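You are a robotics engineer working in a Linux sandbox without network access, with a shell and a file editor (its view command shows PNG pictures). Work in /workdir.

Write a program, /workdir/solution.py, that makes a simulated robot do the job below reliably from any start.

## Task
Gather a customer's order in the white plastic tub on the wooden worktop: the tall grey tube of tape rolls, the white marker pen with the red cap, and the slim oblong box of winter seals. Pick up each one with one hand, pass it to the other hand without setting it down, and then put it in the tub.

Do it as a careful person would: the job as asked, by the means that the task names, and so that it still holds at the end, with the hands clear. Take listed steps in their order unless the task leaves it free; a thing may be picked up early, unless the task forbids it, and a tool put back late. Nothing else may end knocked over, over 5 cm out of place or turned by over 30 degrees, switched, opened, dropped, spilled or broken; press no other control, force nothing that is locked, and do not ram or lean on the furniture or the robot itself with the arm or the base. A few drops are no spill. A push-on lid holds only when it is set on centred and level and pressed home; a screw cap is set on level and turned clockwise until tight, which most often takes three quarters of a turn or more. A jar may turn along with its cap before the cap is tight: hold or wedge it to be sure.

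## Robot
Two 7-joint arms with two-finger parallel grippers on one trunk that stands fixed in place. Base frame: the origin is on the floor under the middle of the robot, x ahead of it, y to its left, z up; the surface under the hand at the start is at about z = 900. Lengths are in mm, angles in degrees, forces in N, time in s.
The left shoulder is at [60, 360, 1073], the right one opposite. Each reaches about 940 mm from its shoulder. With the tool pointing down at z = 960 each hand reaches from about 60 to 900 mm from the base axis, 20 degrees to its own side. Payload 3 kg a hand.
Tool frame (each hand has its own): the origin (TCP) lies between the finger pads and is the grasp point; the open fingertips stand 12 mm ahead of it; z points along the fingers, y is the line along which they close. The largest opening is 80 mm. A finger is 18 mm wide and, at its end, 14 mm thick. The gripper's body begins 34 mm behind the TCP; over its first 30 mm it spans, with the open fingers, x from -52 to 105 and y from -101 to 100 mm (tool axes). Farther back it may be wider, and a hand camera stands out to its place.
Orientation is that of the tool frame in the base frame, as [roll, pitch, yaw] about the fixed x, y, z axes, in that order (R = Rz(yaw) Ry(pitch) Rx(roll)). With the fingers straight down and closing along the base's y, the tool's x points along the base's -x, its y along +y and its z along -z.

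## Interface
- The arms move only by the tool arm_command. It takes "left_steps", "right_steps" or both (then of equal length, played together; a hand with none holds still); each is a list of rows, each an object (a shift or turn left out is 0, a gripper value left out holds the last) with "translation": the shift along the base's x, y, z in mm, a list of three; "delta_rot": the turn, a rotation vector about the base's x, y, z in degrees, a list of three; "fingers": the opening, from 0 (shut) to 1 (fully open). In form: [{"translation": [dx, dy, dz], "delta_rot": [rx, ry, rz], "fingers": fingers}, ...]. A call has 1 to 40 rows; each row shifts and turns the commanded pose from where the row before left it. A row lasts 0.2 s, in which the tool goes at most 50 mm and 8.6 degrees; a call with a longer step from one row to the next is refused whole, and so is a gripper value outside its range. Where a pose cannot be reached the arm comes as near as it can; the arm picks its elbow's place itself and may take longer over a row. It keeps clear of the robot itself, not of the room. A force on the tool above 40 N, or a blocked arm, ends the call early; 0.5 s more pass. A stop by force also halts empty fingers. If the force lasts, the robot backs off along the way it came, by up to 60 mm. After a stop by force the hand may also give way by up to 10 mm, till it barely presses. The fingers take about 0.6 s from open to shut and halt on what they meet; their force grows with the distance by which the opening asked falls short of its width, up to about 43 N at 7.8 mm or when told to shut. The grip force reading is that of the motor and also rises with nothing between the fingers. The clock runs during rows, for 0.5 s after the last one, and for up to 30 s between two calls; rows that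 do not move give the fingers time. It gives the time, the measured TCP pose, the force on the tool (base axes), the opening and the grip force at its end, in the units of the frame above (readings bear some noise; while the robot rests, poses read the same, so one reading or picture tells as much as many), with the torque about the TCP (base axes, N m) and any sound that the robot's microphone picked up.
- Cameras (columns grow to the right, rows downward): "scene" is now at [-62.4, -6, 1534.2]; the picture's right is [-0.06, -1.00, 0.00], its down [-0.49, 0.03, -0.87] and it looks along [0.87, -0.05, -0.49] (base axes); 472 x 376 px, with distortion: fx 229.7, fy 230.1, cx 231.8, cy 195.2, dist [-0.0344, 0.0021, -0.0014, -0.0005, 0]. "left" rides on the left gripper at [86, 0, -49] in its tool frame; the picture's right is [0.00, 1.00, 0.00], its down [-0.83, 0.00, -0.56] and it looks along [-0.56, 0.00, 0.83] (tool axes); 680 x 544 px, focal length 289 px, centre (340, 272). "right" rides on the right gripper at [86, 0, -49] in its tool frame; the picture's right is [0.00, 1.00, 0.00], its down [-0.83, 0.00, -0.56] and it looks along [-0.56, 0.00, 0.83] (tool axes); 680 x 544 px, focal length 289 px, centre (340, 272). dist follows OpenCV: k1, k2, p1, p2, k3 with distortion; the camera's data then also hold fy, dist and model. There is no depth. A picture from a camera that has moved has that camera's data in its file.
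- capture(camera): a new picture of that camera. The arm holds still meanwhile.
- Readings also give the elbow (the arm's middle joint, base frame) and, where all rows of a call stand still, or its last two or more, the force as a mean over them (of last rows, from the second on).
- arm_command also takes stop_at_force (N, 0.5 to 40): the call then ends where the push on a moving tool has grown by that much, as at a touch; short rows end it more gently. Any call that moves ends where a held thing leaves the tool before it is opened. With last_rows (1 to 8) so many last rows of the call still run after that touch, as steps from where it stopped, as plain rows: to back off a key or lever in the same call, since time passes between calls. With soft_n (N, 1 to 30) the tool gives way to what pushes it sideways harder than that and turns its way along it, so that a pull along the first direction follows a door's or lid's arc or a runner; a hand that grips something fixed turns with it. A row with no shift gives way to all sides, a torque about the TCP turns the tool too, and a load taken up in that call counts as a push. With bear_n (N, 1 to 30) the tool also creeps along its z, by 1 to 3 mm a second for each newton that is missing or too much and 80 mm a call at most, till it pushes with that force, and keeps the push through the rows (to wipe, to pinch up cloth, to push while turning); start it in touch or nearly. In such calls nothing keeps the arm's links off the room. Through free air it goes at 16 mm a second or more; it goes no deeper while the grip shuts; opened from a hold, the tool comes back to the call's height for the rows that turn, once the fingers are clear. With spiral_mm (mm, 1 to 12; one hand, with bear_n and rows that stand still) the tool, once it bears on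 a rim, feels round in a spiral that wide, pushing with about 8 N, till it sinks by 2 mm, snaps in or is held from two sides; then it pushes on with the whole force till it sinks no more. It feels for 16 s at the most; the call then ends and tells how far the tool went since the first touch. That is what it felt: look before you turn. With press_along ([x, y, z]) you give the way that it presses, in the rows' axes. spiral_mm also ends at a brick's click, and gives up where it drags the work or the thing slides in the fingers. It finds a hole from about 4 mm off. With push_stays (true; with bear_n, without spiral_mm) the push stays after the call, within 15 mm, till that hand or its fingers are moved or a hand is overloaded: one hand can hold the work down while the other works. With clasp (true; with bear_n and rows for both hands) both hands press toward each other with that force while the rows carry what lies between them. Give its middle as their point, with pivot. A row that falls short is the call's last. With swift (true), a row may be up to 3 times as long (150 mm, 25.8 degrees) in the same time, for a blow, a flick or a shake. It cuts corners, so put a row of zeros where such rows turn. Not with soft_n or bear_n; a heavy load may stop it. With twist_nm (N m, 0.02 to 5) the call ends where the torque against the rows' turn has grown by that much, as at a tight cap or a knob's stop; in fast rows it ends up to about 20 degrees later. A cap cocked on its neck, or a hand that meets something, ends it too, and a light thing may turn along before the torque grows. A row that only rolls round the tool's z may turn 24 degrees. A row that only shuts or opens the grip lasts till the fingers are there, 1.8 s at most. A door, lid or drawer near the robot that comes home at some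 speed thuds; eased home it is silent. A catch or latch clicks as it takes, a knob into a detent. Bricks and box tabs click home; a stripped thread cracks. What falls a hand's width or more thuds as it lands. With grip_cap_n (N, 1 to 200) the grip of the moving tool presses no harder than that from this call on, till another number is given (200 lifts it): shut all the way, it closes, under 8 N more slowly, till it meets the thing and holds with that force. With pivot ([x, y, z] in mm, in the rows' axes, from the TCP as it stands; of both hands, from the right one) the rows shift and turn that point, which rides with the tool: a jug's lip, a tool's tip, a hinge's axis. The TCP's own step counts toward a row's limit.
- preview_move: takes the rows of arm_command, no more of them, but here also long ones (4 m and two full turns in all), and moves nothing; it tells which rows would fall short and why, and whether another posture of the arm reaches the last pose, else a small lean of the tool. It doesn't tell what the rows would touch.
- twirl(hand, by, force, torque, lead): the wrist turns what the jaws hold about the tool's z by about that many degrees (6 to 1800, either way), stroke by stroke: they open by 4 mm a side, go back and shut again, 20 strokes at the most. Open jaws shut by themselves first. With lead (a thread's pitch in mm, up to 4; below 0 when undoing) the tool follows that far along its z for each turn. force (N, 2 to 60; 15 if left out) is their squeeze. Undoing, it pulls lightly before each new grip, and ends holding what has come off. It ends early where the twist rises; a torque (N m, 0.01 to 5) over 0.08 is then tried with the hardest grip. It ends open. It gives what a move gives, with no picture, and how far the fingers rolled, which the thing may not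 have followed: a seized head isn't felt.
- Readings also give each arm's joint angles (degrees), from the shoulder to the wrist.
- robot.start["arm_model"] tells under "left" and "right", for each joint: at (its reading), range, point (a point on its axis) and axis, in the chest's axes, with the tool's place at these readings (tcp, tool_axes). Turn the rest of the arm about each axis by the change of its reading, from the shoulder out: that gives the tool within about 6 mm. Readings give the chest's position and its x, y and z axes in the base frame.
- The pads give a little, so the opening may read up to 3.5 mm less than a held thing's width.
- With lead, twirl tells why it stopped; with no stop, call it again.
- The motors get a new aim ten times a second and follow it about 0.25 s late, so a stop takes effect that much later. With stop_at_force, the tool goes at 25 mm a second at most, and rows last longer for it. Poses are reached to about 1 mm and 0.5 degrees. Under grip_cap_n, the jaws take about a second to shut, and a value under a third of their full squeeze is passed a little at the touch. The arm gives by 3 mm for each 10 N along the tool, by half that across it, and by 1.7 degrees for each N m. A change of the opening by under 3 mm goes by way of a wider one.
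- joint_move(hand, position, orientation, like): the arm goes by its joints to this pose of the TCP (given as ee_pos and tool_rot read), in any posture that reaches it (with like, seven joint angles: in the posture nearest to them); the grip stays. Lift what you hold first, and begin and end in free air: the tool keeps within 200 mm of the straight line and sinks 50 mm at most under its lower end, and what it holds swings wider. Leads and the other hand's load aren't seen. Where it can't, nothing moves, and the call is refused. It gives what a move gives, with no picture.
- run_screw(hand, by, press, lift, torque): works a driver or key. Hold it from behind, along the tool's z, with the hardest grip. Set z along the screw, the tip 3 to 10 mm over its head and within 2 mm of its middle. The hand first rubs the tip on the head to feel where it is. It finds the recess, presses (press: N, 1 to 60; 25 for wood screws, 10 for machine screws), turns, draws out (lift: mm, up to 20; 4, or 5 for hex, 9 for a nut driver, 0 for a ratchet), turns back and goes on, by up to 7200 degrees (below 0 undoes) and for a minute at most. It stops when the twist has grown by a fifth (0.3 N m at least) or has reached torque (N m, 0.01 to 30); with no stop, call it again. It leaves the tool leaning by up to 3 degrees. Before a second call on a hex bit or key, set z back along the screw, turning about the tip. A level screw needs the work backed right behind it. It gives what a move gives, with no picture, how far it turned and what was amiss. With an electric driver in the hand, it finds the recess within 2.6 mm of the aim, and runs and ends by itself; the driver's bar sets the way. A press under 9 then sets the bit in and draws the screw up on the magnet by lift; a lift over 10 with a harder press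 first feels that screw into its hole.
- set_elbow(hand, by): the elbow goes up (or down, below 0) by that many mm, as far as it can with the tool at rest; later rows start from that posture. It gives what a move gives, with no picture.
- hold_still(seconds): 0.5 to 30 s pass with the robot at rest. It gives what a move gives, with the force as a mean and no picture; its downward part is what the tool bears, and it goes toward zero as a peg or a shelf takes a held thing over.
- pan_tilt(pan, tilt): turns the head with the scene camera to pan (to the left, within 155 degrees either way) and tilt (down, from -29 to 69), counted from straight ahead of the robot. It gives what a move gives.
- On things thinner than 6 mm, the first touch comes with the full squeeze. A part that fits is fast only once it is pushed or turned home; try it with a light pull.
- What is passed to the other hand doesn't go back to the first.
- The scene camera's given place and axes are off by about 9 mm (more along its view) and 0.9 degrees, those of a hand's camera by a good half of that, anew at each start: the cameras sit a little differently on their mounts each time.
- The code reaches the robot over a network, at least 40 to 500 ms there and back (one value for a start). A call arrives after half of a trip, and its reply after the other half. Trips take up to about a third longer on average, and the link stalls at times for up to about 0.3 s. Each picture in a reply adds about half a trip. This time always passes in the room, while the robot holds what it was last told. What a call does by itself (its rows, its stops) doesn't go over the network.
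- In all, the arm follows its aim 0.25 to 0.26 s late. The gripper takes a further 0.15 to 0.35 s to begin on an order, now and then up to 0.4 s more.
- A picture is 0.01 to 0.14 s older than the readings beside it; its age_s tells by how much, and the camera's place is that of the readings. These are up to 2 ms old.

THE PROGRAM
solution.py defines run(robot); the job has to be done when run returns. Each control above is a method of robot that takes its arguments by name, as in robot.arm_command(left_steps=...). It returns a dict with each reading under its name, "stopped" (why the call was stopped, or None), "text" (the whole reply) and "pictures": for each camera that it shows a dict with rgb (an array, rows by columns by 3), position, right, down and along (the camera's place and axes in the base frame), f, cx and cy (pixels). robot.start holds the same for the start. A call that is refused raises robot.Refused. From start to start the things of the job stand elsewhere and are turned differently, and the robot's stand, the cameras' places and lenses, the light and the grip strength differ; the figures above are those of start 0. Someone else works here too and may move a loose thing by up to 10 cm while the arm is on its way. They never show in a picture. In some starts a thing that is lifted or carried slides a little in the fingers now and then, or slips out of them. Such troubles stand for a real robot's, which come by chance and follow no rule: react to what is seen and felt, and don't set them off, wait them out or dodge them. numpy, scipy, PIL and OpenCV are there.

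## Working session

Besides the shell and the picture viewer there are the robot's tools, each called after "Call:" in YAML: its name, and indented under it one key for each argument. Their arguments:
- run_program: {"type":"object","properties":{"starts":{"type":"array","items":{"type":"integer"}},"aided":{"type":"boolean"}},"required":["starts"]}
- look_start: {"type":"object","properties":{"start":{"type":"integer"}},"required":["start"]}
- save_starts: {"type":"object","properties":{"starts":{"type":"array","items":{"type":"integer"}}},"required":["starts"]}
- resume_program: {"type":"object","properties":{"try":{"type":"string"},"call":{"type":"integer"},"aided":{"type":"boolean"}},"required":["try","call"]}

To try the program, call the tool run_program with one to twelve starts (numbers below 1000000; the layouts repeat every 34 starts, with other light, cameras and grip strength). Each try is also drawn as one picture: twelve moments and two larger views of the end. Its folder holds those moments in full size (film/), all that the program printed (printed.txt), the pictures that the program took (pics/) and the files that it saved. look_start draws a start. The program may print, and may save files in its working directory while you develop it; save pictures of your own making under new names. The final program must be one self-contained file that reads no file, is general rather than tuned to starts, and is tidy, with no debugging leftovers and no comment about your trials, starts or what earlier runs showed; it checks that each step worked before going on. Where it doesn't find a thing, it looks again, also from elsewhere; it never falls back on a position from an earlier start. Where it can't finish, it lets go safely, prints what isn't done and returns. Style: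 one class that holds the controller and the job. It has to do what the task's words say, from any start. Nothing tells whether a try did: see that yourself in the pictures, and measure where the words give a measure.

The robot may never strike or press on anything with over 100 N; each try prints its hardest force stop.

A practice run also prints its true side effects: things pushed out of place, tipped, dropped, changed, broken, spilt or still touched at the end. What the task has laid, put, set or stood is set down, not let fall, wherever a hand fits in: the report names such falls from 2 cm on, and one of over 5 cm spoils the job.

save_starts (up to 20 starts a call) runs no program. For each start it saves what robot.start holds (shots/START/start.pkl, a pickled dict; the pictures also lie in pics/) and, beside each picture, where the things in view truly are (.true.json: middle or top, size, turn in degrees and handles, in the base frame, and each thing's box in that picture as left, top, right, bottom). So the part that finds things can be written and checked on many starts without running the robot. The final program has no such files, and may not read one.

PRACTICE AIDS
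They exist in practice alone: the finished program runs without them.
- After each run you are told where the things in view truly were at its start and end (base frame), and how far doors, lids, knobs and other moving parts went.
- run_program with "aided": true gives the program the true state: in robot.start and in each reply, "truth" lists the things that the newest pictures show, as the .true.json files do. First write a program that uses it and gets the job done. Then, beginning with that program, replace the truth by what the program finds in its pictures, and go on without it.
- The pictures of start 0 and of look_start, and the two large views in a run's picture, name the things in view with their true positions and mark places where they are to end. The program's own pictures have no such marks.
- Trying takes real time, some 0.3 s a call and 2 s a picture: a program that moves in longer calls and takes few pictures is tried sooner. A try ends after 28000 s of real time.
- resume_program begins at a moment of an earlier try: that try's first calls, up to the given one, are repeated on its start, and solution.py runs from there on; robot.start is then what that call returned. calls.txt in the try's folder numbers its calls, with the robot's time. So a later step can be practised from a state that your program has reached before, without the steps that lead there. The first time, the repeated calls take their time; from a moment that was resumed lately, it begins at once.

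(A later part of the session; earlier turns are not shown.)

```bash
cd /workdir; ls; ls src dev; wc -l src/*; cat src/1_head.py src/2_vision.py
```

```text
dev
pics
runs
shots
solution.py
src
start0
tools_list.py
dev:
F.npy
build.py
c1.pkl
c2.pkl
cam.py
chroma.py
f1.txt
f2.txt
fake.py
fake_all.txt
hooks.py
joints.py
pads.py
penprof.py
prof.py
prog.py
replay.py
rows.pkl
t23.py
t46.py
t_cands.py
t_hold.py
t_iou.py
t_pen.py
t_phantom.py
t_rad.py
t_search.py
t_start.py
t_tub.py
t_watch.py
wood.py
zoom.py

src:
1_head.py
2_vision.py
3_see.py
4_plan.py
5_move.py
6_job.py
  289 src/1_head.py
  155 src/2_vision.py
  281 src/3_see.py
  378 src/4_plan.py
  137 src/5_move.py
  230 src/6_job.py
 1470 total
"""Packs a tape tube, a marker pen and a seal box into a tub, passing each from hand to hand.

Lengths are in mm and angles in degrees. A pose is a 4 x 4 matrix, and most helpers take whole
stacks of poses. The long axis of every thing is the z axis of its pose.
"""
from collections import namedtuple
from copy import copy
from itertools import cycle, islice, product
from types import SimpleNamespace

import cv2
import numpy as np
from scipy.optimize import least_squares
from scipy.spatial.transform import Rotation

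# A prism along z whose cross-section is a rectangle with rounded corners.
Solid = namedtuple("Solid", "half corner")

ORDER = ("tube", "pen", "box")
SHAPES = {
    "tube": Solid((26.0, 26.0, 89.0), 26.0),
    "pen": Solid((8.4, 8.4, 67.5), 8.4),
    "box": Solid((30.0, 9.0, 62.5), 0.0),
    "tub": Solid((106.0, 106.0, 2.0), 45.0),  # the rim alone
}
# The ways in which each can rest: (turn about x, turn about y, height of its middle).
RESTS = {
    "tube": ((0, 0, 89.0), (0, 90, 26.0)),
    "pen": ((0, 90, 8.6),),
    "box": ((0, 90, 30.0), (90, 0, 9.0), (0, 0, 62.5)),
    "tub": ((0, 0, 108.0),),
}
PEN_CAP = 21.0  # how far from the pen's middle its red cap begins

RECOGNISED = 0.28  # the least quality of a fit that counts as the thing itself
IN_TUB = 0.2  # the same against the tub's pale inside
INFEASIBLE = 25.0  # a plan that costs more is not carried out

TOP = 900.0  # height of the worktop
FLOOR = TOP + 4.0  # of the tub
RIM = TOP + 110.0
UP = np.array([0.0, 0.0, 1.0])
DIAGONALS = np.array([[1, 1, 0], [1, -1, 0], [-1, 1, 0], [-1, -1, 0]]) / np.sqrt(2)  # of the tub
PEN_FOOT, PEN_LEAN = 74.0, 14.0  # how far towards a corner the pen is set down, and how it leans

OTHER = {"left": "right", "right": "left"}
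SIDE = {"left": 1.0, "right": -1.0}
SHOULDER = {"left": np.array([60.0, 360.0, 1073.0]), "right": np.array([60.0, -360.0, 1073.0])}
UPPER_ARM, FOREARM, WRIST_OFFSET, WRIST_TO_TCP = 326.6, 392.8, 88.0, 207.0
FULL_GAP = 80.0
RELEASE = 24.0  # by how much the jaws open to let go
HOVER = 70.0  # how far from a grip a hand stops to look
CAMERA_AT, CAMERA_ALONG = np.array([86.0, 0.0, -49.0]), np.array([-0.56, 0.0, 0.83])  # in the tool frame
# Where the left hand goes to look over the worktop (x, y, z, heading); the right one mirrors it.
VIEWPOINTS = ((570, 190, 1340, 0), (620, 470, 1290, -35), (490, 170, 1260, 0), (660, 170, 1240, 35))
# Palm, rear block, camera and its stalk, as (middle, half size) in the tool frame.
HAND_BODY = (((0, 0, -46), (26, 101, 12)), ((0, 0, -84), (32, 103, 28)),
             ((-41, 0, -55), (11, 15, 20)), ((88, 0, -51), (17, 14, 17)),
             ((52, 0, -68), (22, 6, 12)))
# Points on the top, bottom and inner edge of a fully open finger pad, as its camera sees them.
PAD_EDGES = np.array([[9.0, 45.0, 9.3], [-9.0, 45.0, -5.2], [-8.0, 40.0, 9.8]])


# ---------------------------------------------------------------- geometry

def unit(v):
    return v / np.maximum(np.linalg.norm(v, axis=-1, keepdims=True), 1e-9)


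def dot(a, b):
    return np.sum(a * b, axis=-1, keepdims=True)


def ramp(value, start, full):
    """0 up to `start`, 1 at `full`, and rising as a square."""
    return np.maximum((value - start) / (full - start), 0.0) ** 2


def shift(x=0.0, y=0.0, z=0.0):
    offset = np.stack(np.broadcast_arrays(x, y, z), axis=-1)
    pose = np.tile(np.eye(4), offset.shape[:-1] + (1, 1))
    pose[..., :3, 3] = offset
    return pose


def turn(axis, angle):
    angle = np.radians(angle)
    i, j = {"x": (1, 2), "y": (2, 0), "z": (0, 1)}[axis]
    pose = np.tile(np.eye(4), np.shape(angle) + (1, 1))
    pose[..., i, i] = pose[..., j, j] = np.cos(angle)
    pose[..., j, i] = np.sin(angle)
    pose[..., i, j] = -np.sin(angle)
    return pose


def spin(rotvec):
    """The turn by a rotation vector in degrees."""
    pose = np.tile(np.eye(4), np.shape(rotvec)[:-1] + (1, 1))
    pose[..., :3, :3] = Rotation.from_rotvec(rotvec, degrees=True).as_matrix()
    return pose


def swing(a, b):
    """Rotation vector of the least turn that takes direction a to direction b."""
    axis = np.cross(a, b)
    angle = np.arctan2(np.linalg.norm(axis, axis=-1, keepdims=True), dot(a, b))
    return unit(axis) * np.degrees(angle)


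def tight(room, wanted, least):
    """Cost of a clearance: none from `wanted` on, prohibitive under `least`."""
    return 3 * ramp(room, wanted, least) + 10 * ramp(room, least, least - 3)


def moved(pose, offset):
    pose = np.array(np.broadcast_arrays(pose, np.zeros(np.shape(offset)[:-1] + (4, 4)))[0])
    pose[..., :3, 3] += offset
    return pose


def turned(pose, rotation):
    """The pose turned about its own origin by a rotation given in the outer frame."""
    result = rotation @ pose
    result[..., :3, 3] = pose[..., :3, 3]
    return result


def inverse(pose):
    return np.linalg.inv(pose)


def transform(pose, points):
    return points @ np.swapaxes(pose[..., :3, :3], -1, -2) + pose[..., None, :3, 3]


def rotvec_between(a, b):
    return Rotation.from_matrix(b[..., :3, :3] @ np.swapaxes(a[..., :3, :3], -1, -2)).as_rotvec(True)


def close(a, b, length, angle):
    """Whether two poses differ by less than a length and an angle."""
    return np.linalg.norm((a - b)[:3, 3]) < length and np.linalg.norm(rotvec_between(a, b)) < angle


def resting(rest, x, y, yaw):
    about_x, about_y, height = rest
    return shift(x, y, TOP + height) @ turn("z", yaw) @ turn("x", about_x) @ turn("y", about_y)


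def outline(solid):
    """Corners of the polygon that stands for the solid's cross-section, anticlockwise."""
    (half_x, half_y, _), radius = solid
    corners = []
    for quarter, (sx, sy) in enumerate(((1, 1), (-1, 1), (-1, -1), (1, -1))):
        for angle in np.radians(90 * quarter + np.arange(11.25, 90, 22.5)) if radius else (0.0,):
            corners.append([sx * (half_x - radius) + 1.01 * radius * np.cos(angle),
                            sy * (half_y - radius) + 1.01 * radius * np.sin(angle)])
    return np.array(corners)


def corners_of(solid):
    ring, half_z = outline(solid), solid.half[2]
    return np.vstack([np.c_[ring, np.full(len(ring), z)] for z in (-half_z, half_z)])


def lowered(poses, solid, height):
    """The poses shifted up or down so that the solid's lowest point is at a height."""
    lowest = transform(poses, corners_of(solid))[..., 2].min(axis=-1, keepdims=True)
    return moved(poses, (height - lowest) * UP)


def surface(solid, spacing):
    """Points spread over the solid's surface."""
    axes = [np.linspace(-h, h, int(np.ceil(2 * h / spacing)) + 1) for h in solid.half]
    points = np.stack(np.meshgrid(*axes), axis=-1).reshape(-1, 3)
    points = points[np.any(np.abs(points) >= np.array(solid.half) - 1e-6, axis=1)]
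    if solid.corner:
        points[:, :2] = unit(points[:, :2]) * np.abs(points[:, :2]).max(axis=1, keepdims=True)
    return points


def extruded(across, along):
    """Signed distance to a prism, from those to its cross-section and to its ends."""
    outside = np.sqrt(np.maximum(across, 0) ** 2 + np.maximum(along, 0) ** 2)
    return outside + np.minimum(np.maximum(across, along), 0)


def distance(solid, points):
    """Signed distance to the solid from points in its own frame."""
    (half_x, half_y, half_z), radius = solid
    x, y, z = (np.abs(points[..., k]) for k in range(3))
    return extruded(extruded(x - (half_x - radius), y - (half_y - radius)) - radius, z - half_z)


def beyond_wall(tub, points):
    """How far points lie outside the inner face of the tub's tapering wall, or of its extension."""
    local = transform(inverse(tub), points)
    depth = np.clip(RIM - points[..., 2], 0.0, RIM - TOP)
    x, y = (np.abs(local[..., k]) - 61.0 + 0.075 * depth for k in range(2))
    return extruded(x, y) - 35.0 + 0.05 * depth


def tub_distance(tub, points):
    return extruded(np.abs(beyond_wall(tub, points) - 5.0) - 5.0, points[..., 2] - RIM)


def settled(name, pose, tub):
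    """Where a thing ends that is let go in the tub: the pen in a corner, the others upright."""
    solid, axis = SHAPES[name], -UP
    foot = pose @ shift(z=solid.half[2])
    if name == "pen":
        corners = transform(tub, 111 * DIAGONALS)
        axis = unit(foot[:3, 3] - corners[np.argmin(corners @ pose[:3, 2])])
    return lowered(turned(foot, spin(swing(pose[:3, 2], axis))) @ shift(z=-solid.half[2]), solid, FLOOR)


def hand_parts(gap):
    """The boxes that make up a hand, as (middle, solid) in the tool frame; fingers come first."""
    parts = [part for side in (-1, 1) for part in (
        ((0, side * (gap / 2 + 7), 3), (9, 7, 9)), ((0, side * (gap / 2 + 17), -20), (10, 10, 14)))]
    return [(np.array(middle, float), Solid(half, 0.0)) for middle, half in parts + list(HAND_BODY)]


def hand_points(gap):
    parts = hand_parts(gap)
    spacings = (18, 28, 18, 28, 16, 50, 30, 18, 24)
    return np.vstack([middle + surface(solid, s) for (middle, solid), s in zip(parts, spacings)])


def hand_distance(parts, points):
    return np.min([distance(solid, points - middle) for middle, solid in parts], axis=0)


def posture(hand, tools):
    """The elbow-up posture of an arm for tool poses.

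    Gives its strain (0 at ease, over 10 at a limit), the wrist's roll, and balls round its links.
    """
    mirror = np.array([1.0, -SIDE[hand], 1.0])
    x, z = tools[..., :3, 0] * mirror, tools[..., :3, 2] * mirror
    hub = (tools[..., :3, 3] - SHOULDER[hand]) * mirror - WRIST_TO_TCP * z
    fore = unit(unit(hub) * [1.0, 1.0, 0.0] - 0.1 * UP)
    for _ in range(5):
        out = unit(fore - dot(fore, z) * z)
        wrist = hub - WRIST_OFFSET * out
        span = np.linalg.norm(wrist, axis=-1, keepdims=True)
        line = wrist / span
        lift = unit(UP - dot(UP, line) * line)
        length = np.clip(span, 150.0, UPPER_ARM + FOREARM - 3.0)
        bend = np.arccos((FOREARM ** 2 + length ** 2 - UPPER_ARM ** 2) / (2 * FOREARM * length))
        dip = bend + np.radians(12.1)
        fore = np.cos(dip) * line - np.sin(dip) * lift
    under = -np.sin(dip) * line - np.cos(dip) * lift
    twist = np.degrees(np.arctan2(dot(z, np.cross(fore, under)), dot(z, under)))[..., 0]
    flex = np.degrees(np.arccos(np.clip(dot(z, fore), -1, 1)))[..., 0]
    roll = np.degrees(np.arctan2(dot(x, np.cross(out, z)), -dot(x, out)))[..., 0]
    roll = (roll + 225.0) % 360.0 - 225.0
    span = span[..., 0]
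    strain = (ramp(span, 660, 710) + 10 * ramp(span, 710, 718) + ramp(span, 380, 330)
              + ramp(np.abs(twist), 90, 110) + 2 * ramp(flex, 40, 15) + 10 * ramp(flex, 15, 8)
              + ramp(flex, 125, 140))
    elbow = wrist - FOREARM * (np.cos(bend) * line - np.sin(bend) * lift)
    bulge = unit(np.cross(out, z))
    balls = [elbow, 0.65 * elbow + 0.35 * wrist, 0.3 * elbow + 0.7 * wrist + 30 * bulge, wrist,
             wrist + 75 * bulge, hub - 35 * z, hub + 20 * z, hub + 70 * z]
    return SimpleNamespace(
        strain=strain, roll=roll, roll_strain=ramp(np.abs(roll + 45), 135, 144),
        balls=np.stack(balls, axis=-2) * mirror + SHOULDER[hand],
        radii=np.array([85.0, 70, 70, 62, 58, 55, 55, 68]))


def promising(cost, guesses, count):
    return guesses[np.argsort(cost(guesses))[:count]]


def minimise(cost, guesses, rng, rounds=4, count=200):
    """Cross-entropy search from a cloud of guesses; gives the best parameters and their cost."""
    costs = cost(guesses)
    for _ in range(rounds):
        best = np.argsort(costs)[:max(count // 12, 8)]
        guesses, costs = guesses[best], costs[best]
        pairs = rng.integers(len(best), size=(3, count))
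        trials = (guesses[pairs[0] // 2] + rng.uniform(0.1, 0.8, (count, 1))
                  * (guesses[pairs[1]] - guesses[pairs[2]])
                  + rng.normal(size=(count, guesses.shape[1])) * 0.25 * guesses.std(axis=0))
        guesses, costs = np.vstack([guesses, trials]), np.r_[costs, cost(trials)]
    return guesses[np.argmin(costs)], costs.min()


# ---------------------------------------------------------------- pictures

def pad_edges(rgb):
    """Top row, bottom row and innermost column of each dark finger pad, or None if unclear."""
    grey = cv2.GaussianBlur(rgb.astype(np.float32).mean(axis=2), (0, 0), 0.7)

    def step(profile, low, high):
        slope = np.gradient(profile)
        k = low + slope[low:high].argmax()
        curve = min(slope[k - 1] - 2 * slope[k] + slope[k + 1], -1e-6)
        return k + np.clip(0.5 * (slope[k - 1] - slope[k + 1]) / curve, -1, 1)

    edges = []
    for flipped in (False, True):
        image = grey[:, ::-1] if flipped else grey
        mean = cv2.blur(image, (35, 55))[350:470, 140:260]
        row, column = np.add(np.unravel_index(mean.argmin(), mean.shape), (350, 140))
        window = image[row - 55:row + 55, column - 25:column + 45]
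        dark = window < mean.min() + 0.35 * (np.percentile(window, 85) - mean.min())
        dark = cv2.morphologyEx(dark.astype(np.uint8), cv2.MORPH_OPEN, np.ones((5, 5), np.uint8))
        count, _, stats, _ = cv2.connectedComponentsWithStats(dark)
        if count < 2:
            return None
        left, _, width, _, _ = stats[1 + stats[1:, 4].argmax()]
        inner = column - 26 + left + width
        level = np.sqrt(image)
        top = step(-level[:, inner - 24:inner - 11].mean(axis=1), row - 55, row - 20)
        bottom = step(level[:, inner - 34:inner - 18].mean(axis=1), int(top) + 65, int(top) + 92)
        inner = step(level[int(top) + 19:int(top) + 30].mean(axis=0), inner - 5, inner + 6)
        edges += [top, bottom, grey.shape[1] - 1 - inner if flipped else inner]
    return np.array(edges)


def camera_pose(picture):
    pose = shift(*picture["position"])
    pose[:3, :3] = np.c_[picture["right"], picture["down"], picture["along"]]
    return pose


def project(view, points):
    """Pixel columns, rows and depths of points."""
    local = (points - view.pose[:3, 3]) @ view.pose[:3, :3]
    depth = np.maximum(local[..., 2], 5.0)
    return (view.f * local[..., 0] / depth + view.cx - 0.5,
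            view.f * local[..., 1] / depth + view.cy - 0.5, depth)


def sample(image, u, v):
    """Interpolated pixel values; 0 outside the picture."""
    count = u.size
    maps = [np.resize(np.clip(a, -9, 9999).astype(np.float32), (count // 512 + 1, 512)) for a in (u, v)]
    values = cv2.remap(image, *maps, cv2.INTER_LINEAR)
    return values.reshape((-1,) + image.shape[2:])[:count].reshape(u.shape + image.shape[2:])


def paint(mask, view, points, value, margin):
    """Paints the convex hull of points into a mask."""
    u, v, depth = project(view, points)
    if np.sum(depth > 5) >= 3:
        hull = cv2.convexHull(np.clip(np.c_[u, v], -4000, 4000)[depth > 5].astype(np.int32))
        cv2.fillConvexPoly(mask, hull, value)
        cv2.polylines(mask, [hull], True, value, 2 * margin + 1)


def colour_layers(rgb):
    """Log brightness, yellowness and redness, the last two freed of the brightness."""
    red, green, blue = cv2.split(np.log(cv2.GaussianBlur(rgb.astype(np.float32), (0, 0), 0.6) + 6))
    light = (red + green + blue) / 3 - 5
    return cv2.merge([light, (red + green) / 2 - blue + 0.08 * light, red - green])


def smoothed(view, width):
    if width not in view.smoothed:
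        view.smoothed[width] = cv2.GaussianBlur(view.layers, (0, 0), 0.6 * width)
    return view.smoothed[width]


def edge_samples(solid):
    """Short pieces of a solid's edges, each with the two faces that meet there."""
    ring, half_z = outline(solid), solid.half[2]
    sides = np.roll(ring, -1, axis=0) - ring
    normals = np.vstack([np.c_[unit(sides[:, ::-1] * [1, -1]), np.zeros(len(ring))], -UP, UP])
    offsets = np.r_[dot(normals[:-2, :2], ring)[:, 0], half_z, half_z]
    middles, pieces, faces = [], [], []
    for k, (corner, side) in enumerate(zip(ring, sides)):
        for start, edge, pair in (([*corner, -half_z], [0, 0, 2 * half_z], (k, (k - 1) % len(ring))),
                                  ([*corner, -half_z], [*side, 0], (k, len(ring))),
                                  ([*corner, half_z], [*side, 0], (k, len(ring) + 1))):
            count = int(np.ceil(np.linalg.norm(edge) / 9))
            for fraction in (np.arange(count) + 0.5) / count:
                middles.append(np.add(start, np.multiply(edge, fraction)))
                pieces.append(np.divide(edge, count))
                faces.append(pair)
    return SimpleNamespace(normals=normals, offsets=offsets, middles=np.array(middles),
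                           pieces=np.array(pieces), faces=np.array(faces).T)


EDGES = {name: edge_samples(solid) for name, solid in SHAPES.items()}


def outline_match(name, poses, view, visible, blur):
    """How well the silhouette of a thing at each pose lies on an outline in a view.

    Gives the match (up to 1 against bare wood, up to 0.5 against anything else) summed over the
    visible part of the silhouette, and the share that this part has.
    """
    edges = EDGES[name]
    local = inverse(view.pose) @ poses
    eye = -np.einsum("nji,nj->ni", local[:, :3, :3], local[:, :3, 3])
    facing = eye @ edges.normals.T > edges.offsets
    pose, piece = np.nonzero(facing[:, edges.faces[0]] != facing[:, edges.faces[1]])
    rotation, origin = local[pose, :3, :3], local[pose, :3, 3]
    point = np.einsum("nij,nj->ni", rotation, edges.middles[piece]) + origin
    along = np.einsum("nij,nj->ni", rotation, edges.pieces[piece])
    depth = np.maximum(point[:, 2:], 15.0)
    pixel = view.f * point[:, :2] / depth + (view.cx - 0.5, view.cy - 0.5)
    normal = np.cross(point, along)
    length = np.linalg.norm(normal[:, :2], axis=1) / np.linalg.norm(point, axis=1)
    normal = unit(normal[:, :2] * -np.sign(dot(normal, origin)))
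    scale = view.f / max(np.median(np.linalg.norm(local[:, :3, 3], axis=1)), 60.0)
    width = int(2 ** np.clip(np.round(np.log2(blur * scale)), 0, 3))
    layers = smoothed(view, width)
    inside, outside, beyond = (sample(layers, *(pixel + k * width * normal).T) for k in (-1, 1, 2.5))
    jump = inside - outside
    wood = np.clip((0.2 - beyond[:, 3]) / 0.1, 0, 1)
    any_edge = np.tanh(np.linalg.norm(jump[:, :3] * (0.7, 1.5, 1.5), axis=1) / 0.25)
    busy = np.tanh(np.linalg.norm((outside - beyond)[:, :3] * (0.7, 1.5, 1.5), axis=1) / 0.25)
    match = wood * np.tanh(jump[:, 3] / 0.15) + (1 - wood) * 0.6 * (any_edge - 0.5 * busy)
    weight = length * sample(visible, *pixel.T) * (depth[:, 0] > 15)
    total = np.bincount(pose, length, len(poses)) + 1e-6
    return (np.bincount(pose, weight * match, len(poses)) / total,
            np.bincount(pose, weight, len(poses)) / total)


def marking_match(name, poses, view, visible, share):
    """A bonus for what lies within the outline: the pen's red ends, the tub's pale inside."""
    if name == "pen":
        along = np.r_[PEN_CAP + np.array([-60, -26, -12, -6, -3, -1, 1, 3, 6, 12, 26, 40]), -56, -64]
        pattern = np.where((along > PEN_CAP) | (along < -60), 1.0, -1.2) / 7
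        axis, direction = transform(poses, np.outer(np.r_[along, -along], UP)), poses[:, None, :3, 2]
        side = unit(np.cross(direction, view.pose[:3, 3] - axis))
        front = axis + 7 * np.cross(side, direction)
        u, v, _ = project(view, np.stack([front + 4 * side, front - 4 * side]))
        red = np.clip(sample(view.layers, u, v)[..., 2] / 0.3 - 0.7, 0, 1) * sample(visible, u, v)
        either_way = red.mean(axis=0).reshape(len(poses), 2, -1) @ pattern
        return 0.4 * (either_way.max(axis=1) - 0.7 * share)
    if name == "tub":
        ring = np.c_[outline(SHAPES[name]), np.zeros(16)]
        u, v, _ = project(view, transform(poses, np.vstack([0.85 * ring, 0.6 * ring])))
        pale = np.clip(sample(smoothed(view, 2), u, v)[..., 3] / 0.1, 0, 1)
        weight = sample(visible, u, v)
        return 0.5 * np.mean(weight * (pale - 0.6) * (weight > 0.6), axis=1)
    return 0.0
```

```bash
cd /workdir; cat src/3_see.py
```

```text
class OrderPacker:
    """Controls the two arms and does the job. A step that goes wrong raises RuntimeError."""

    def __init__(self, robot):
        self.robot = robot
        self.rng = np.random.default_rng(0)
        self.measured, self.gap, self.joints, self.elbow, self.force = {}, {}, {}, {}, {}
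        self.read(robot.start)
        self.tool = dict(self.measured)  # as commanded
        self.mount = {}  # each camera's offset from its given place
        self.wood = {}  # the worktop's colour in each camera
        self.worktop = None  # its least and greatest x and y
        self.places = {}  # poses of the tub and of the things that are at rest
        self.packed = set()  # what lies in the tub
        self.unconfirmed = set()  # what was let go in the tub but has not been seen there
        self.tub_was = None  # where the tub was last seen
        self.held = None  # name, hand and pose in that hand of what is carried
        self.givers = {}  # for each thing that has been passed, the hand that gave it
        self.blocked = []  # spots over the tub where the way down was not free

    def read(self, reply):
        for hand in OTHER:
            pose = shift(*reply[f"{hand}_ee_pos"])
            pose[:3, :3] = Rotation.from_euler("xyz", reply[f"{hand}_tool_rot"], True).as_matrix()
            self.measured[hand] = pose
            self.gap[hand] = reply[f"{hand}_finger_gap"]
            self.joints[hand] = reply[f"{hand}_joint angles"]
            self.elbow[hand] = np.array(reply[f"{hand}_elbow"])
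            self.force[hand] = np.array(reply[f"{hand}_ft_force"])

    def carries(self, hand):
        return self.held is not None and self.held.hand == hand

    # ------------------------------------------------------------ seeing

    def calibrate(self, hand, picture):
        """Finds how a camera sits on its mount from where it sees the open finger pads."""
        edges = pad_edges(picture["rgb"])
        if edges is None:
            return
        pads = transform(self.measured[hand], np.vstack([PAD_EDGES * (1, -1, 1), PAD_EDGES]))
        view = SimpleNamespace(f=picture["f"], cx=picture["cx"], cy=picture["cy"])

        def misfit(p):
            view.pose = camera_pose(picture) @ shift(*p[:3]) @ spin(p[3:])
            u, v, _ = project(view, pads)
            seen = np.array([v[0], v[1], u[2], v[3], v[4], u[5]])
            return np.r_[(seen - edges) / 0.7, p[:3] / 4.0, p[3:] / 0.3]

        fit = least_squares(misfit, np.zeros(6))
        if np.abs(fit.fun[:6]).max() < 3:
            self.mount[hand] = shift(*fit.x[:3]) @ spin(fit.x[3:])

    def view_of(self, hand, picture):
        """Prepares a picture: colours relative to the wood's, and the parts the robot covers."""
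        if hand not in self.mount and self.gap[hand] > FULL_GAP - 1:
            self.calibrate(hand, picture)
        view = SimpleNamespace(pose=camera_pose(picture) @ self.mount.get(hand, np.eye(4)), f=picture["f"],
                               cx=picture["cx"], cy=picture["cy"], smoothed={}, robot=[])
        layers = colour_layers(picture["rgb"])
        view.free = np.ones(layers.shape[:2], np.float32)
        for middle, solid in hand_parts(self.gap[hand])[:5]:
            paint(view.free, view, transform(self.measured[hand], middle + surface(solid, 12)), 0, 3)
        view.free[:4] = view.free[-4:] = view.free[:, :4] = view.free[:, -4:] = 0
        other = OTHER[hand]
        for middle, solid in hand_parts(self.gap[other]):
            view.robot.append(transform(self.measured[other], middle + corners_of(solid)))
        arm = posture(other, self.measured[other])
        ball = unit(surface(Solid((1, 1, 1), 0), 1))
        view.robot += [middle + radius * ball for middle, radius in zip(arm.balls, arm.radii)]

        low, high = self.worktop or ((550, -400), (950, 400))
        grid = np.mgrid[low[0]:high[0]:6.0, low[1]:high[1]:6.0, TOP:TOP + 1].reshape(3, -1).T
        u, v, _ = project(view, grid)
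        colours = sample(layers, u, v)[sample(view.free, u, v) > 0.5, 1:]
        if hand not in self.wood:
            self.wood[hand] = np.median(colours, axis=0)
        colours = colours[np.abs(colours - self.wood[hand]).max(axis=1) < 0.15]
        wood = np.median(colours, axis=0) if len(colours) > 200 else self.wood[hand]
        layers[..., 1:] -= wood
        foreign = np.clip(np.maximum(-layers[..., 1], layers[..., 2] - 0.1), -0.03, 0.45)
        view.layers = np.dstack([layers, foreign])
        return view

    def look(self, hand):
        return self.view_of(hand, self.robot.capture(camera=hand)["pictures"][hand])

    def visible(self, view, name, near=None):
        """Mask of where nothing known hides a thing that lies near a point, or anywhere."""
        eye = view.pose[:3, 3]
        covers = list(view.robot)
        covers += [transform(pose, corners_of(SHAPES[other])) for other, pose in self.places.items()
                   if other != "tub" and (other != name or near is None and other in self.packed)]
        if self.held and self.held.name != name:
            covers.append(transform(self.carried(), corners_of(SHAPES[self.held.name])))
        if near is not None:
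            covers = [points for points in covers
                      if np.linalg.norm(points.mean(axis=0) - eye) < np.linalg.norm(near - eye)]
        if name != "tub" and "tub" in self.places:
            tub, ring = self.places["tub"], outline(SHAPES["tub"])
            rings = [transform(tub, np.c_[ring * size, np.full(len(ring), z)])
                     for size, z in ((1.0, 2), (0.9, 2), (0.83, -108))]
            if near is None or (near[2] < RIM and beyond_wall(tub, near[None])[0] > 0
                                and np.linalg.norm(tub[:2, 3] - eye[:2]) < np.linalg.norm((near - eye)[:2])):
                covers.append(np.vstack(rings))
            elif near[2] < RIM:
                for k in range(len(ring)):
                    wall = np.vstack([points[[k - 1, k]] for points in rings])
                    outward = np.cross(wall[1] - wall[0], wall[0] - wall[4])
                    if outward @ (eye - wall[0]) > 0 > outward @ (near - wall[0]):
                        covers.append(wall)
        mask = np.full_like(view.free, 0.5)
        for grown, value in ((8, 0.0), (-8, 1.0)):  # the worktop's own edge is no evidence
            low, high = self.worktop[0] - grown, self.worktop[1] + grown
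            paint(mask, view, np.mgrid[low[0]:high[0]:30j, low[1]:high[1]:60j, TOP:TOP + 1].reshape(3, -1).T, value, 0)
        if name != "tub" and "tub" in self.places and near is not None \
                and beyond_wall(self.places["tub"], near[None])[0] < 0:
            mask[:] = 1.0
        for points in covers:
            paint(mask, view, points, 0, 2)
        return mask * view.free

    def match(self, name, poses, views, masks, blur):
        """The match of poses with all views, and the mean share of the silhouette that is seen."""
        score = seen = 0.0
        for view, mask in zip(views, masks):
            outline_score, share = outline_match(name, poses, view, mask, blur)
            score, seen = score + outline_score + marking_match(name, poses, view, mask, share), seen + share
        return score / len(views), seen / len(views)

    def fit(self, name, views, poses_of, spread, masks=None, count=300, stiffness=0.0):
        """Fits a thing's pose to views; `poses_of` turns parameters near zero into poses."""
        spread = np.array(spread, float)
        if masks is None:
            near = poses_of(np.zeros((1, len(spread))))[0, :3, 3]
            masks = [self.visible(view, name, near) for view in views]
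        best = np.zeros(len(spread))
        for blur, width in ((5.0, 1.0), (2.5, 0.35), (1.0, 0.12)):
            def cost(p):
                score, seen = self.match(name, poses_of(p), views, masks, blur)
                return -score - 0.25 * (1 - seen) + stiffness * np.sum((p / spread) ** 2, axis=1)

            guesses = best + self.rng.normal(size=(count, len(spread))) * spread * width
            guesses[0] = best
            best, _ = minimise(cost, guesses, self.rng, rounds=len(spread), count=100)
            count = 120
        pose = poses_of(best[None])
        score, seen = (value[0] for value in self.match(name, pose, views, masks, 1.5))
        return SimpleNamespace(pose=pose[0], quality=score / (seen + 0.03), seen=seen,
                               merit=score + 0.25 * (1 - seen))

    def fit_resting(self, name, pose, views, spread=6.0, masks=None):
        """Fits a thing's place and turn on the worktop, from near a pose."""
        turns = not (name == "tube" and abs(pose[2, 2]) > 0.9)

        def poses_of(p):
            return moved(turned(pose, turn("z", p[:, 2] * turns)), p * (1, 1, 0))

        return self.fit(name, views, poses_of, (spread, spread, spread), masks)

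    def search(self, name, views, around=None):
        """Looks for a thing all over the worktop in each way that it can rest, or around a pose."""
        masks = [self.visible(view, name) for view in views]
        (low, high), solid, rests = self.worktop, SHAPES[name], RESTS[name]
        step, from_wall = (10.0, 100.0) if name == "tub" else (5.0, 20.0)
        spots = np.mgrid[low[0]:high[0] - from_wall:step, low[1]:high[1]:step].reshape(2, -1).T
        if around is not None:
            spots = spots[np.linalg.norm(spots - around[:2, 3], axis=1) < 120]
            rests = [rest for rest in rests if abs(TOP + rest[2] - around[2, 3]) < 1]
        cross = 0.5 * solid.half[1] * np.array([[1, 0, 0], [-1, 0, 0], [0, 1, 0], [0, -1, 0]])
        core = surface(Solid(np.multiply(solid.half, 0.6), 0), 1e3)

        def filled(points):
            hits = seen = 0.0
            for view, mask in zip(views, masks):
                u, v, _ = project(view, points)
                weight = sample(mask, u, v)
                hits, seen = hits + weight * (sample(smoothed(view, 1), u, v)[..., 3] > 0.12), seen + weight
            return hits.sum(axis=-1) / (seen.sum(axis=-1) + 0.3)

        fits = []
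        for rest in rests:
            x, y = spots[filled(np.c_[spots, np.full(len(spots), TOP + rest[2])][:, None] + cross) > 0.6].T
            if len(x) == 0:
                continue
            yaws = [0.0] if name == "tube" and rest[1] == 0 else np.arange(0, 90 if name == "tub" else 180, 11.25)
            poses = resting(rest, x[:, None], y[:, None], yaws).reshape(-1, 4, 4)
            poses = poses[np.argsort(-filled(transform(poses, core)))[:4000]]
            score, _ = self.match(name, poses, views, masks, 5.0)
            for _ in range(2):
                pose = poses[score.argmax()]
                fits.append(self.fit_resting(name, pose, views, 4.0, masks))
                score[np.linalg.norm(poses[:, :3, 3] - pose[:3, 3], axis=1) < 40] = -1
        least_seen = 0.45 if around is None else 0.25
        return max((fit for fit in fits if fit.quality > RECOGNISED and fit.seen > least_seen),
                   key=lambda fit: fit.merit, default=None)

    def measure_worktop(self, views):
        """Finds the rectangle of wood from views that show its near and far edge."""
        xs, ys = np.arange(300.0, 1300.0, 4.0), np.arange(-900.0, 900.0, 4.0)
        grid = np.stack(np.meshgrid(xs, ys, [TOP], indexing="ij"), axis=-1)[:, :, 0]
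        wood = seen = 0.0
        for view in views:
            u, v, _ = project(view, grid)
            weight = sample(view.free, u, v)
            wood, seen = wood + weight * (sample(smoothed(view, 2), u, v)[..., 3] < 0.12), seen + weight
        rows = np.nonzero(wood.sum(axis=1) > 0.4 * seen.sum(axis=1) + 1)[0]
        rows = max(np.split(rows, np.nonzero(np.diff(rows) > 15)[0] + 1), key=len)
        columns = np.nonzero(wood[rows].sum(axis=0) > 0.5 * seen[rows].sum(axis=0) + 10)[0]
        if min(len(rows), len(columns)) > 100:
            self.worktop = [np.array([xs[rows[end]], ys[columns[end]]]) for end in (0, -1)]

    def search_tub(self, name, views, expected=None):
        """Looks for a thing that stands, leans or lies in the tub, first where it is expected."""
        tub, solid = self.places["tub"], SHAPES[name]
        masks = [self.visible(view, name, np.r_[tub[:2, 3], FLOOR + 20]) for view in views]

        def fit_near(pose):
            def poses_of(p):
                poses = moved(turned(pose, spin(p[:, 2:])), np.c_[p[:, :2], np.zeros(len(p))])
                return lowered(poses, solid, FLOOR)

            return self.fit(name, views, poses_of, (5, 5, 4, 4, 4), masks, stiffness=0.001)

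        fits = [] if expected is None else [fit_near(expected)]
        if not fits or fits[0].quality < IN_TUB:
            x, y, heading, lean, roll = self.rng.uniform((-80, -80, -180, -10, 0), (80, 80, 180, 115, 180), (60000, 5)).T
            lean = lean.clip(0, 90)
            poses = lowered(shift(tub[0, 3] + x, tub[1, 3] + y) @ turn("z", heading) @ turn("y", lean)
                            @ turn("z", 90 * np.round(roll / 90)), solid, FLOOR)
            points = transform(poses, surface(solid, 65.0))
            room = np.where(points[..., 2] < RIM, -beyond_wall(tub, points), 99.0).min(axis=1)
            poses = poses[(room > -4) & ((room < 8) | (lean % 90 == 0))][:8000]
            score, _ = self.match(name, poses, views, masks, 4.0)
            fits += [fit_near(pose) for pose in poses[np.argsort(-score)[:4]]]
        return max((fit for fit in fits if fit.quality > IN_TUB and fit.seen > 0.25),
                   key=lambda fit: fit.quality * min(fit.seen, 0.6), default=None)

    def note_place(self, name, pose):
        """Notes where a thing rests. What is in the tub has gone along if the tub was moved."""
        if name == "tub":
            if self.tub_was is not None:
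                pose = pose @ turn("z", 90 * np.round(rotvec_between(pose, self.tub_was)[2] / 90))
                if not close(self.tub_was, pose, 15.0, 8.0):
                    for each in self.packed:
                        self.places[each] = pose @ inverse(self.tub_was) @ self.places[each]
            self.tub_was = pose
        self.places[name] = pose

    def recheck(self, views):
        """Measures anew what rests on the worktop in good view, and forgets what is gone."""
        for name, pose in list(self.places.items()):
            steep = [view for view in views if unit(view.pose[:3, 3] - pose[:3, 3])[2] > 0.42]
            if name in self.packed or not steep:
                continue
            masks = [self.visible(view, name, pose[:3, 3]) for view in steep]
            if self.match(name, pose[None], steep, masks, 1.5)[1][0] * len(steep) < 0.45:
                continue
            here, elsewhere = self.fit_resting(name, pose, steep, 5.0, masks), self.search(name, steep, pose)
            fit = elsewhere if elsewhere and elsewhere.merit > here.merit + 0.06 else here
            if fit.quality > RECOGNISED:
                self.note_place(name, fit.pose)
            else:
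                del self.places[name]

    def measure_hold(self, views):
        """Measures how the carried thing sits in the jaws, where it can have slid and turned."""
        held = self.held

        def poses_of(p):
            x, y, z, roll, pitch, yaw = p.T
            return (self.measured[held.hand] @ shift(x, y, z) @ turn("y", pitch) @ turn("x", roll)
                    @ turn("z", yaw) @ held.pose)

        fit = self.fit(held.name, views, poses_of, (4, 1, 4, 0.7, 4, 0.7), stiffness=0.006)
        slid = self.fit(held.name, views, poses_of, (18, 1, 18, 0.7, 20, 0.7), count=3000, stiffness=0.006)
        if slid.merit > fit.merit + (0.025 if len(views) > 1 else 0.1):
            fit = slid
        if fit.quality > 0.25:
            held.pose = inverse(self.measured[held.hand]) @ fit.pose
        return fit.quality > 0.25
```

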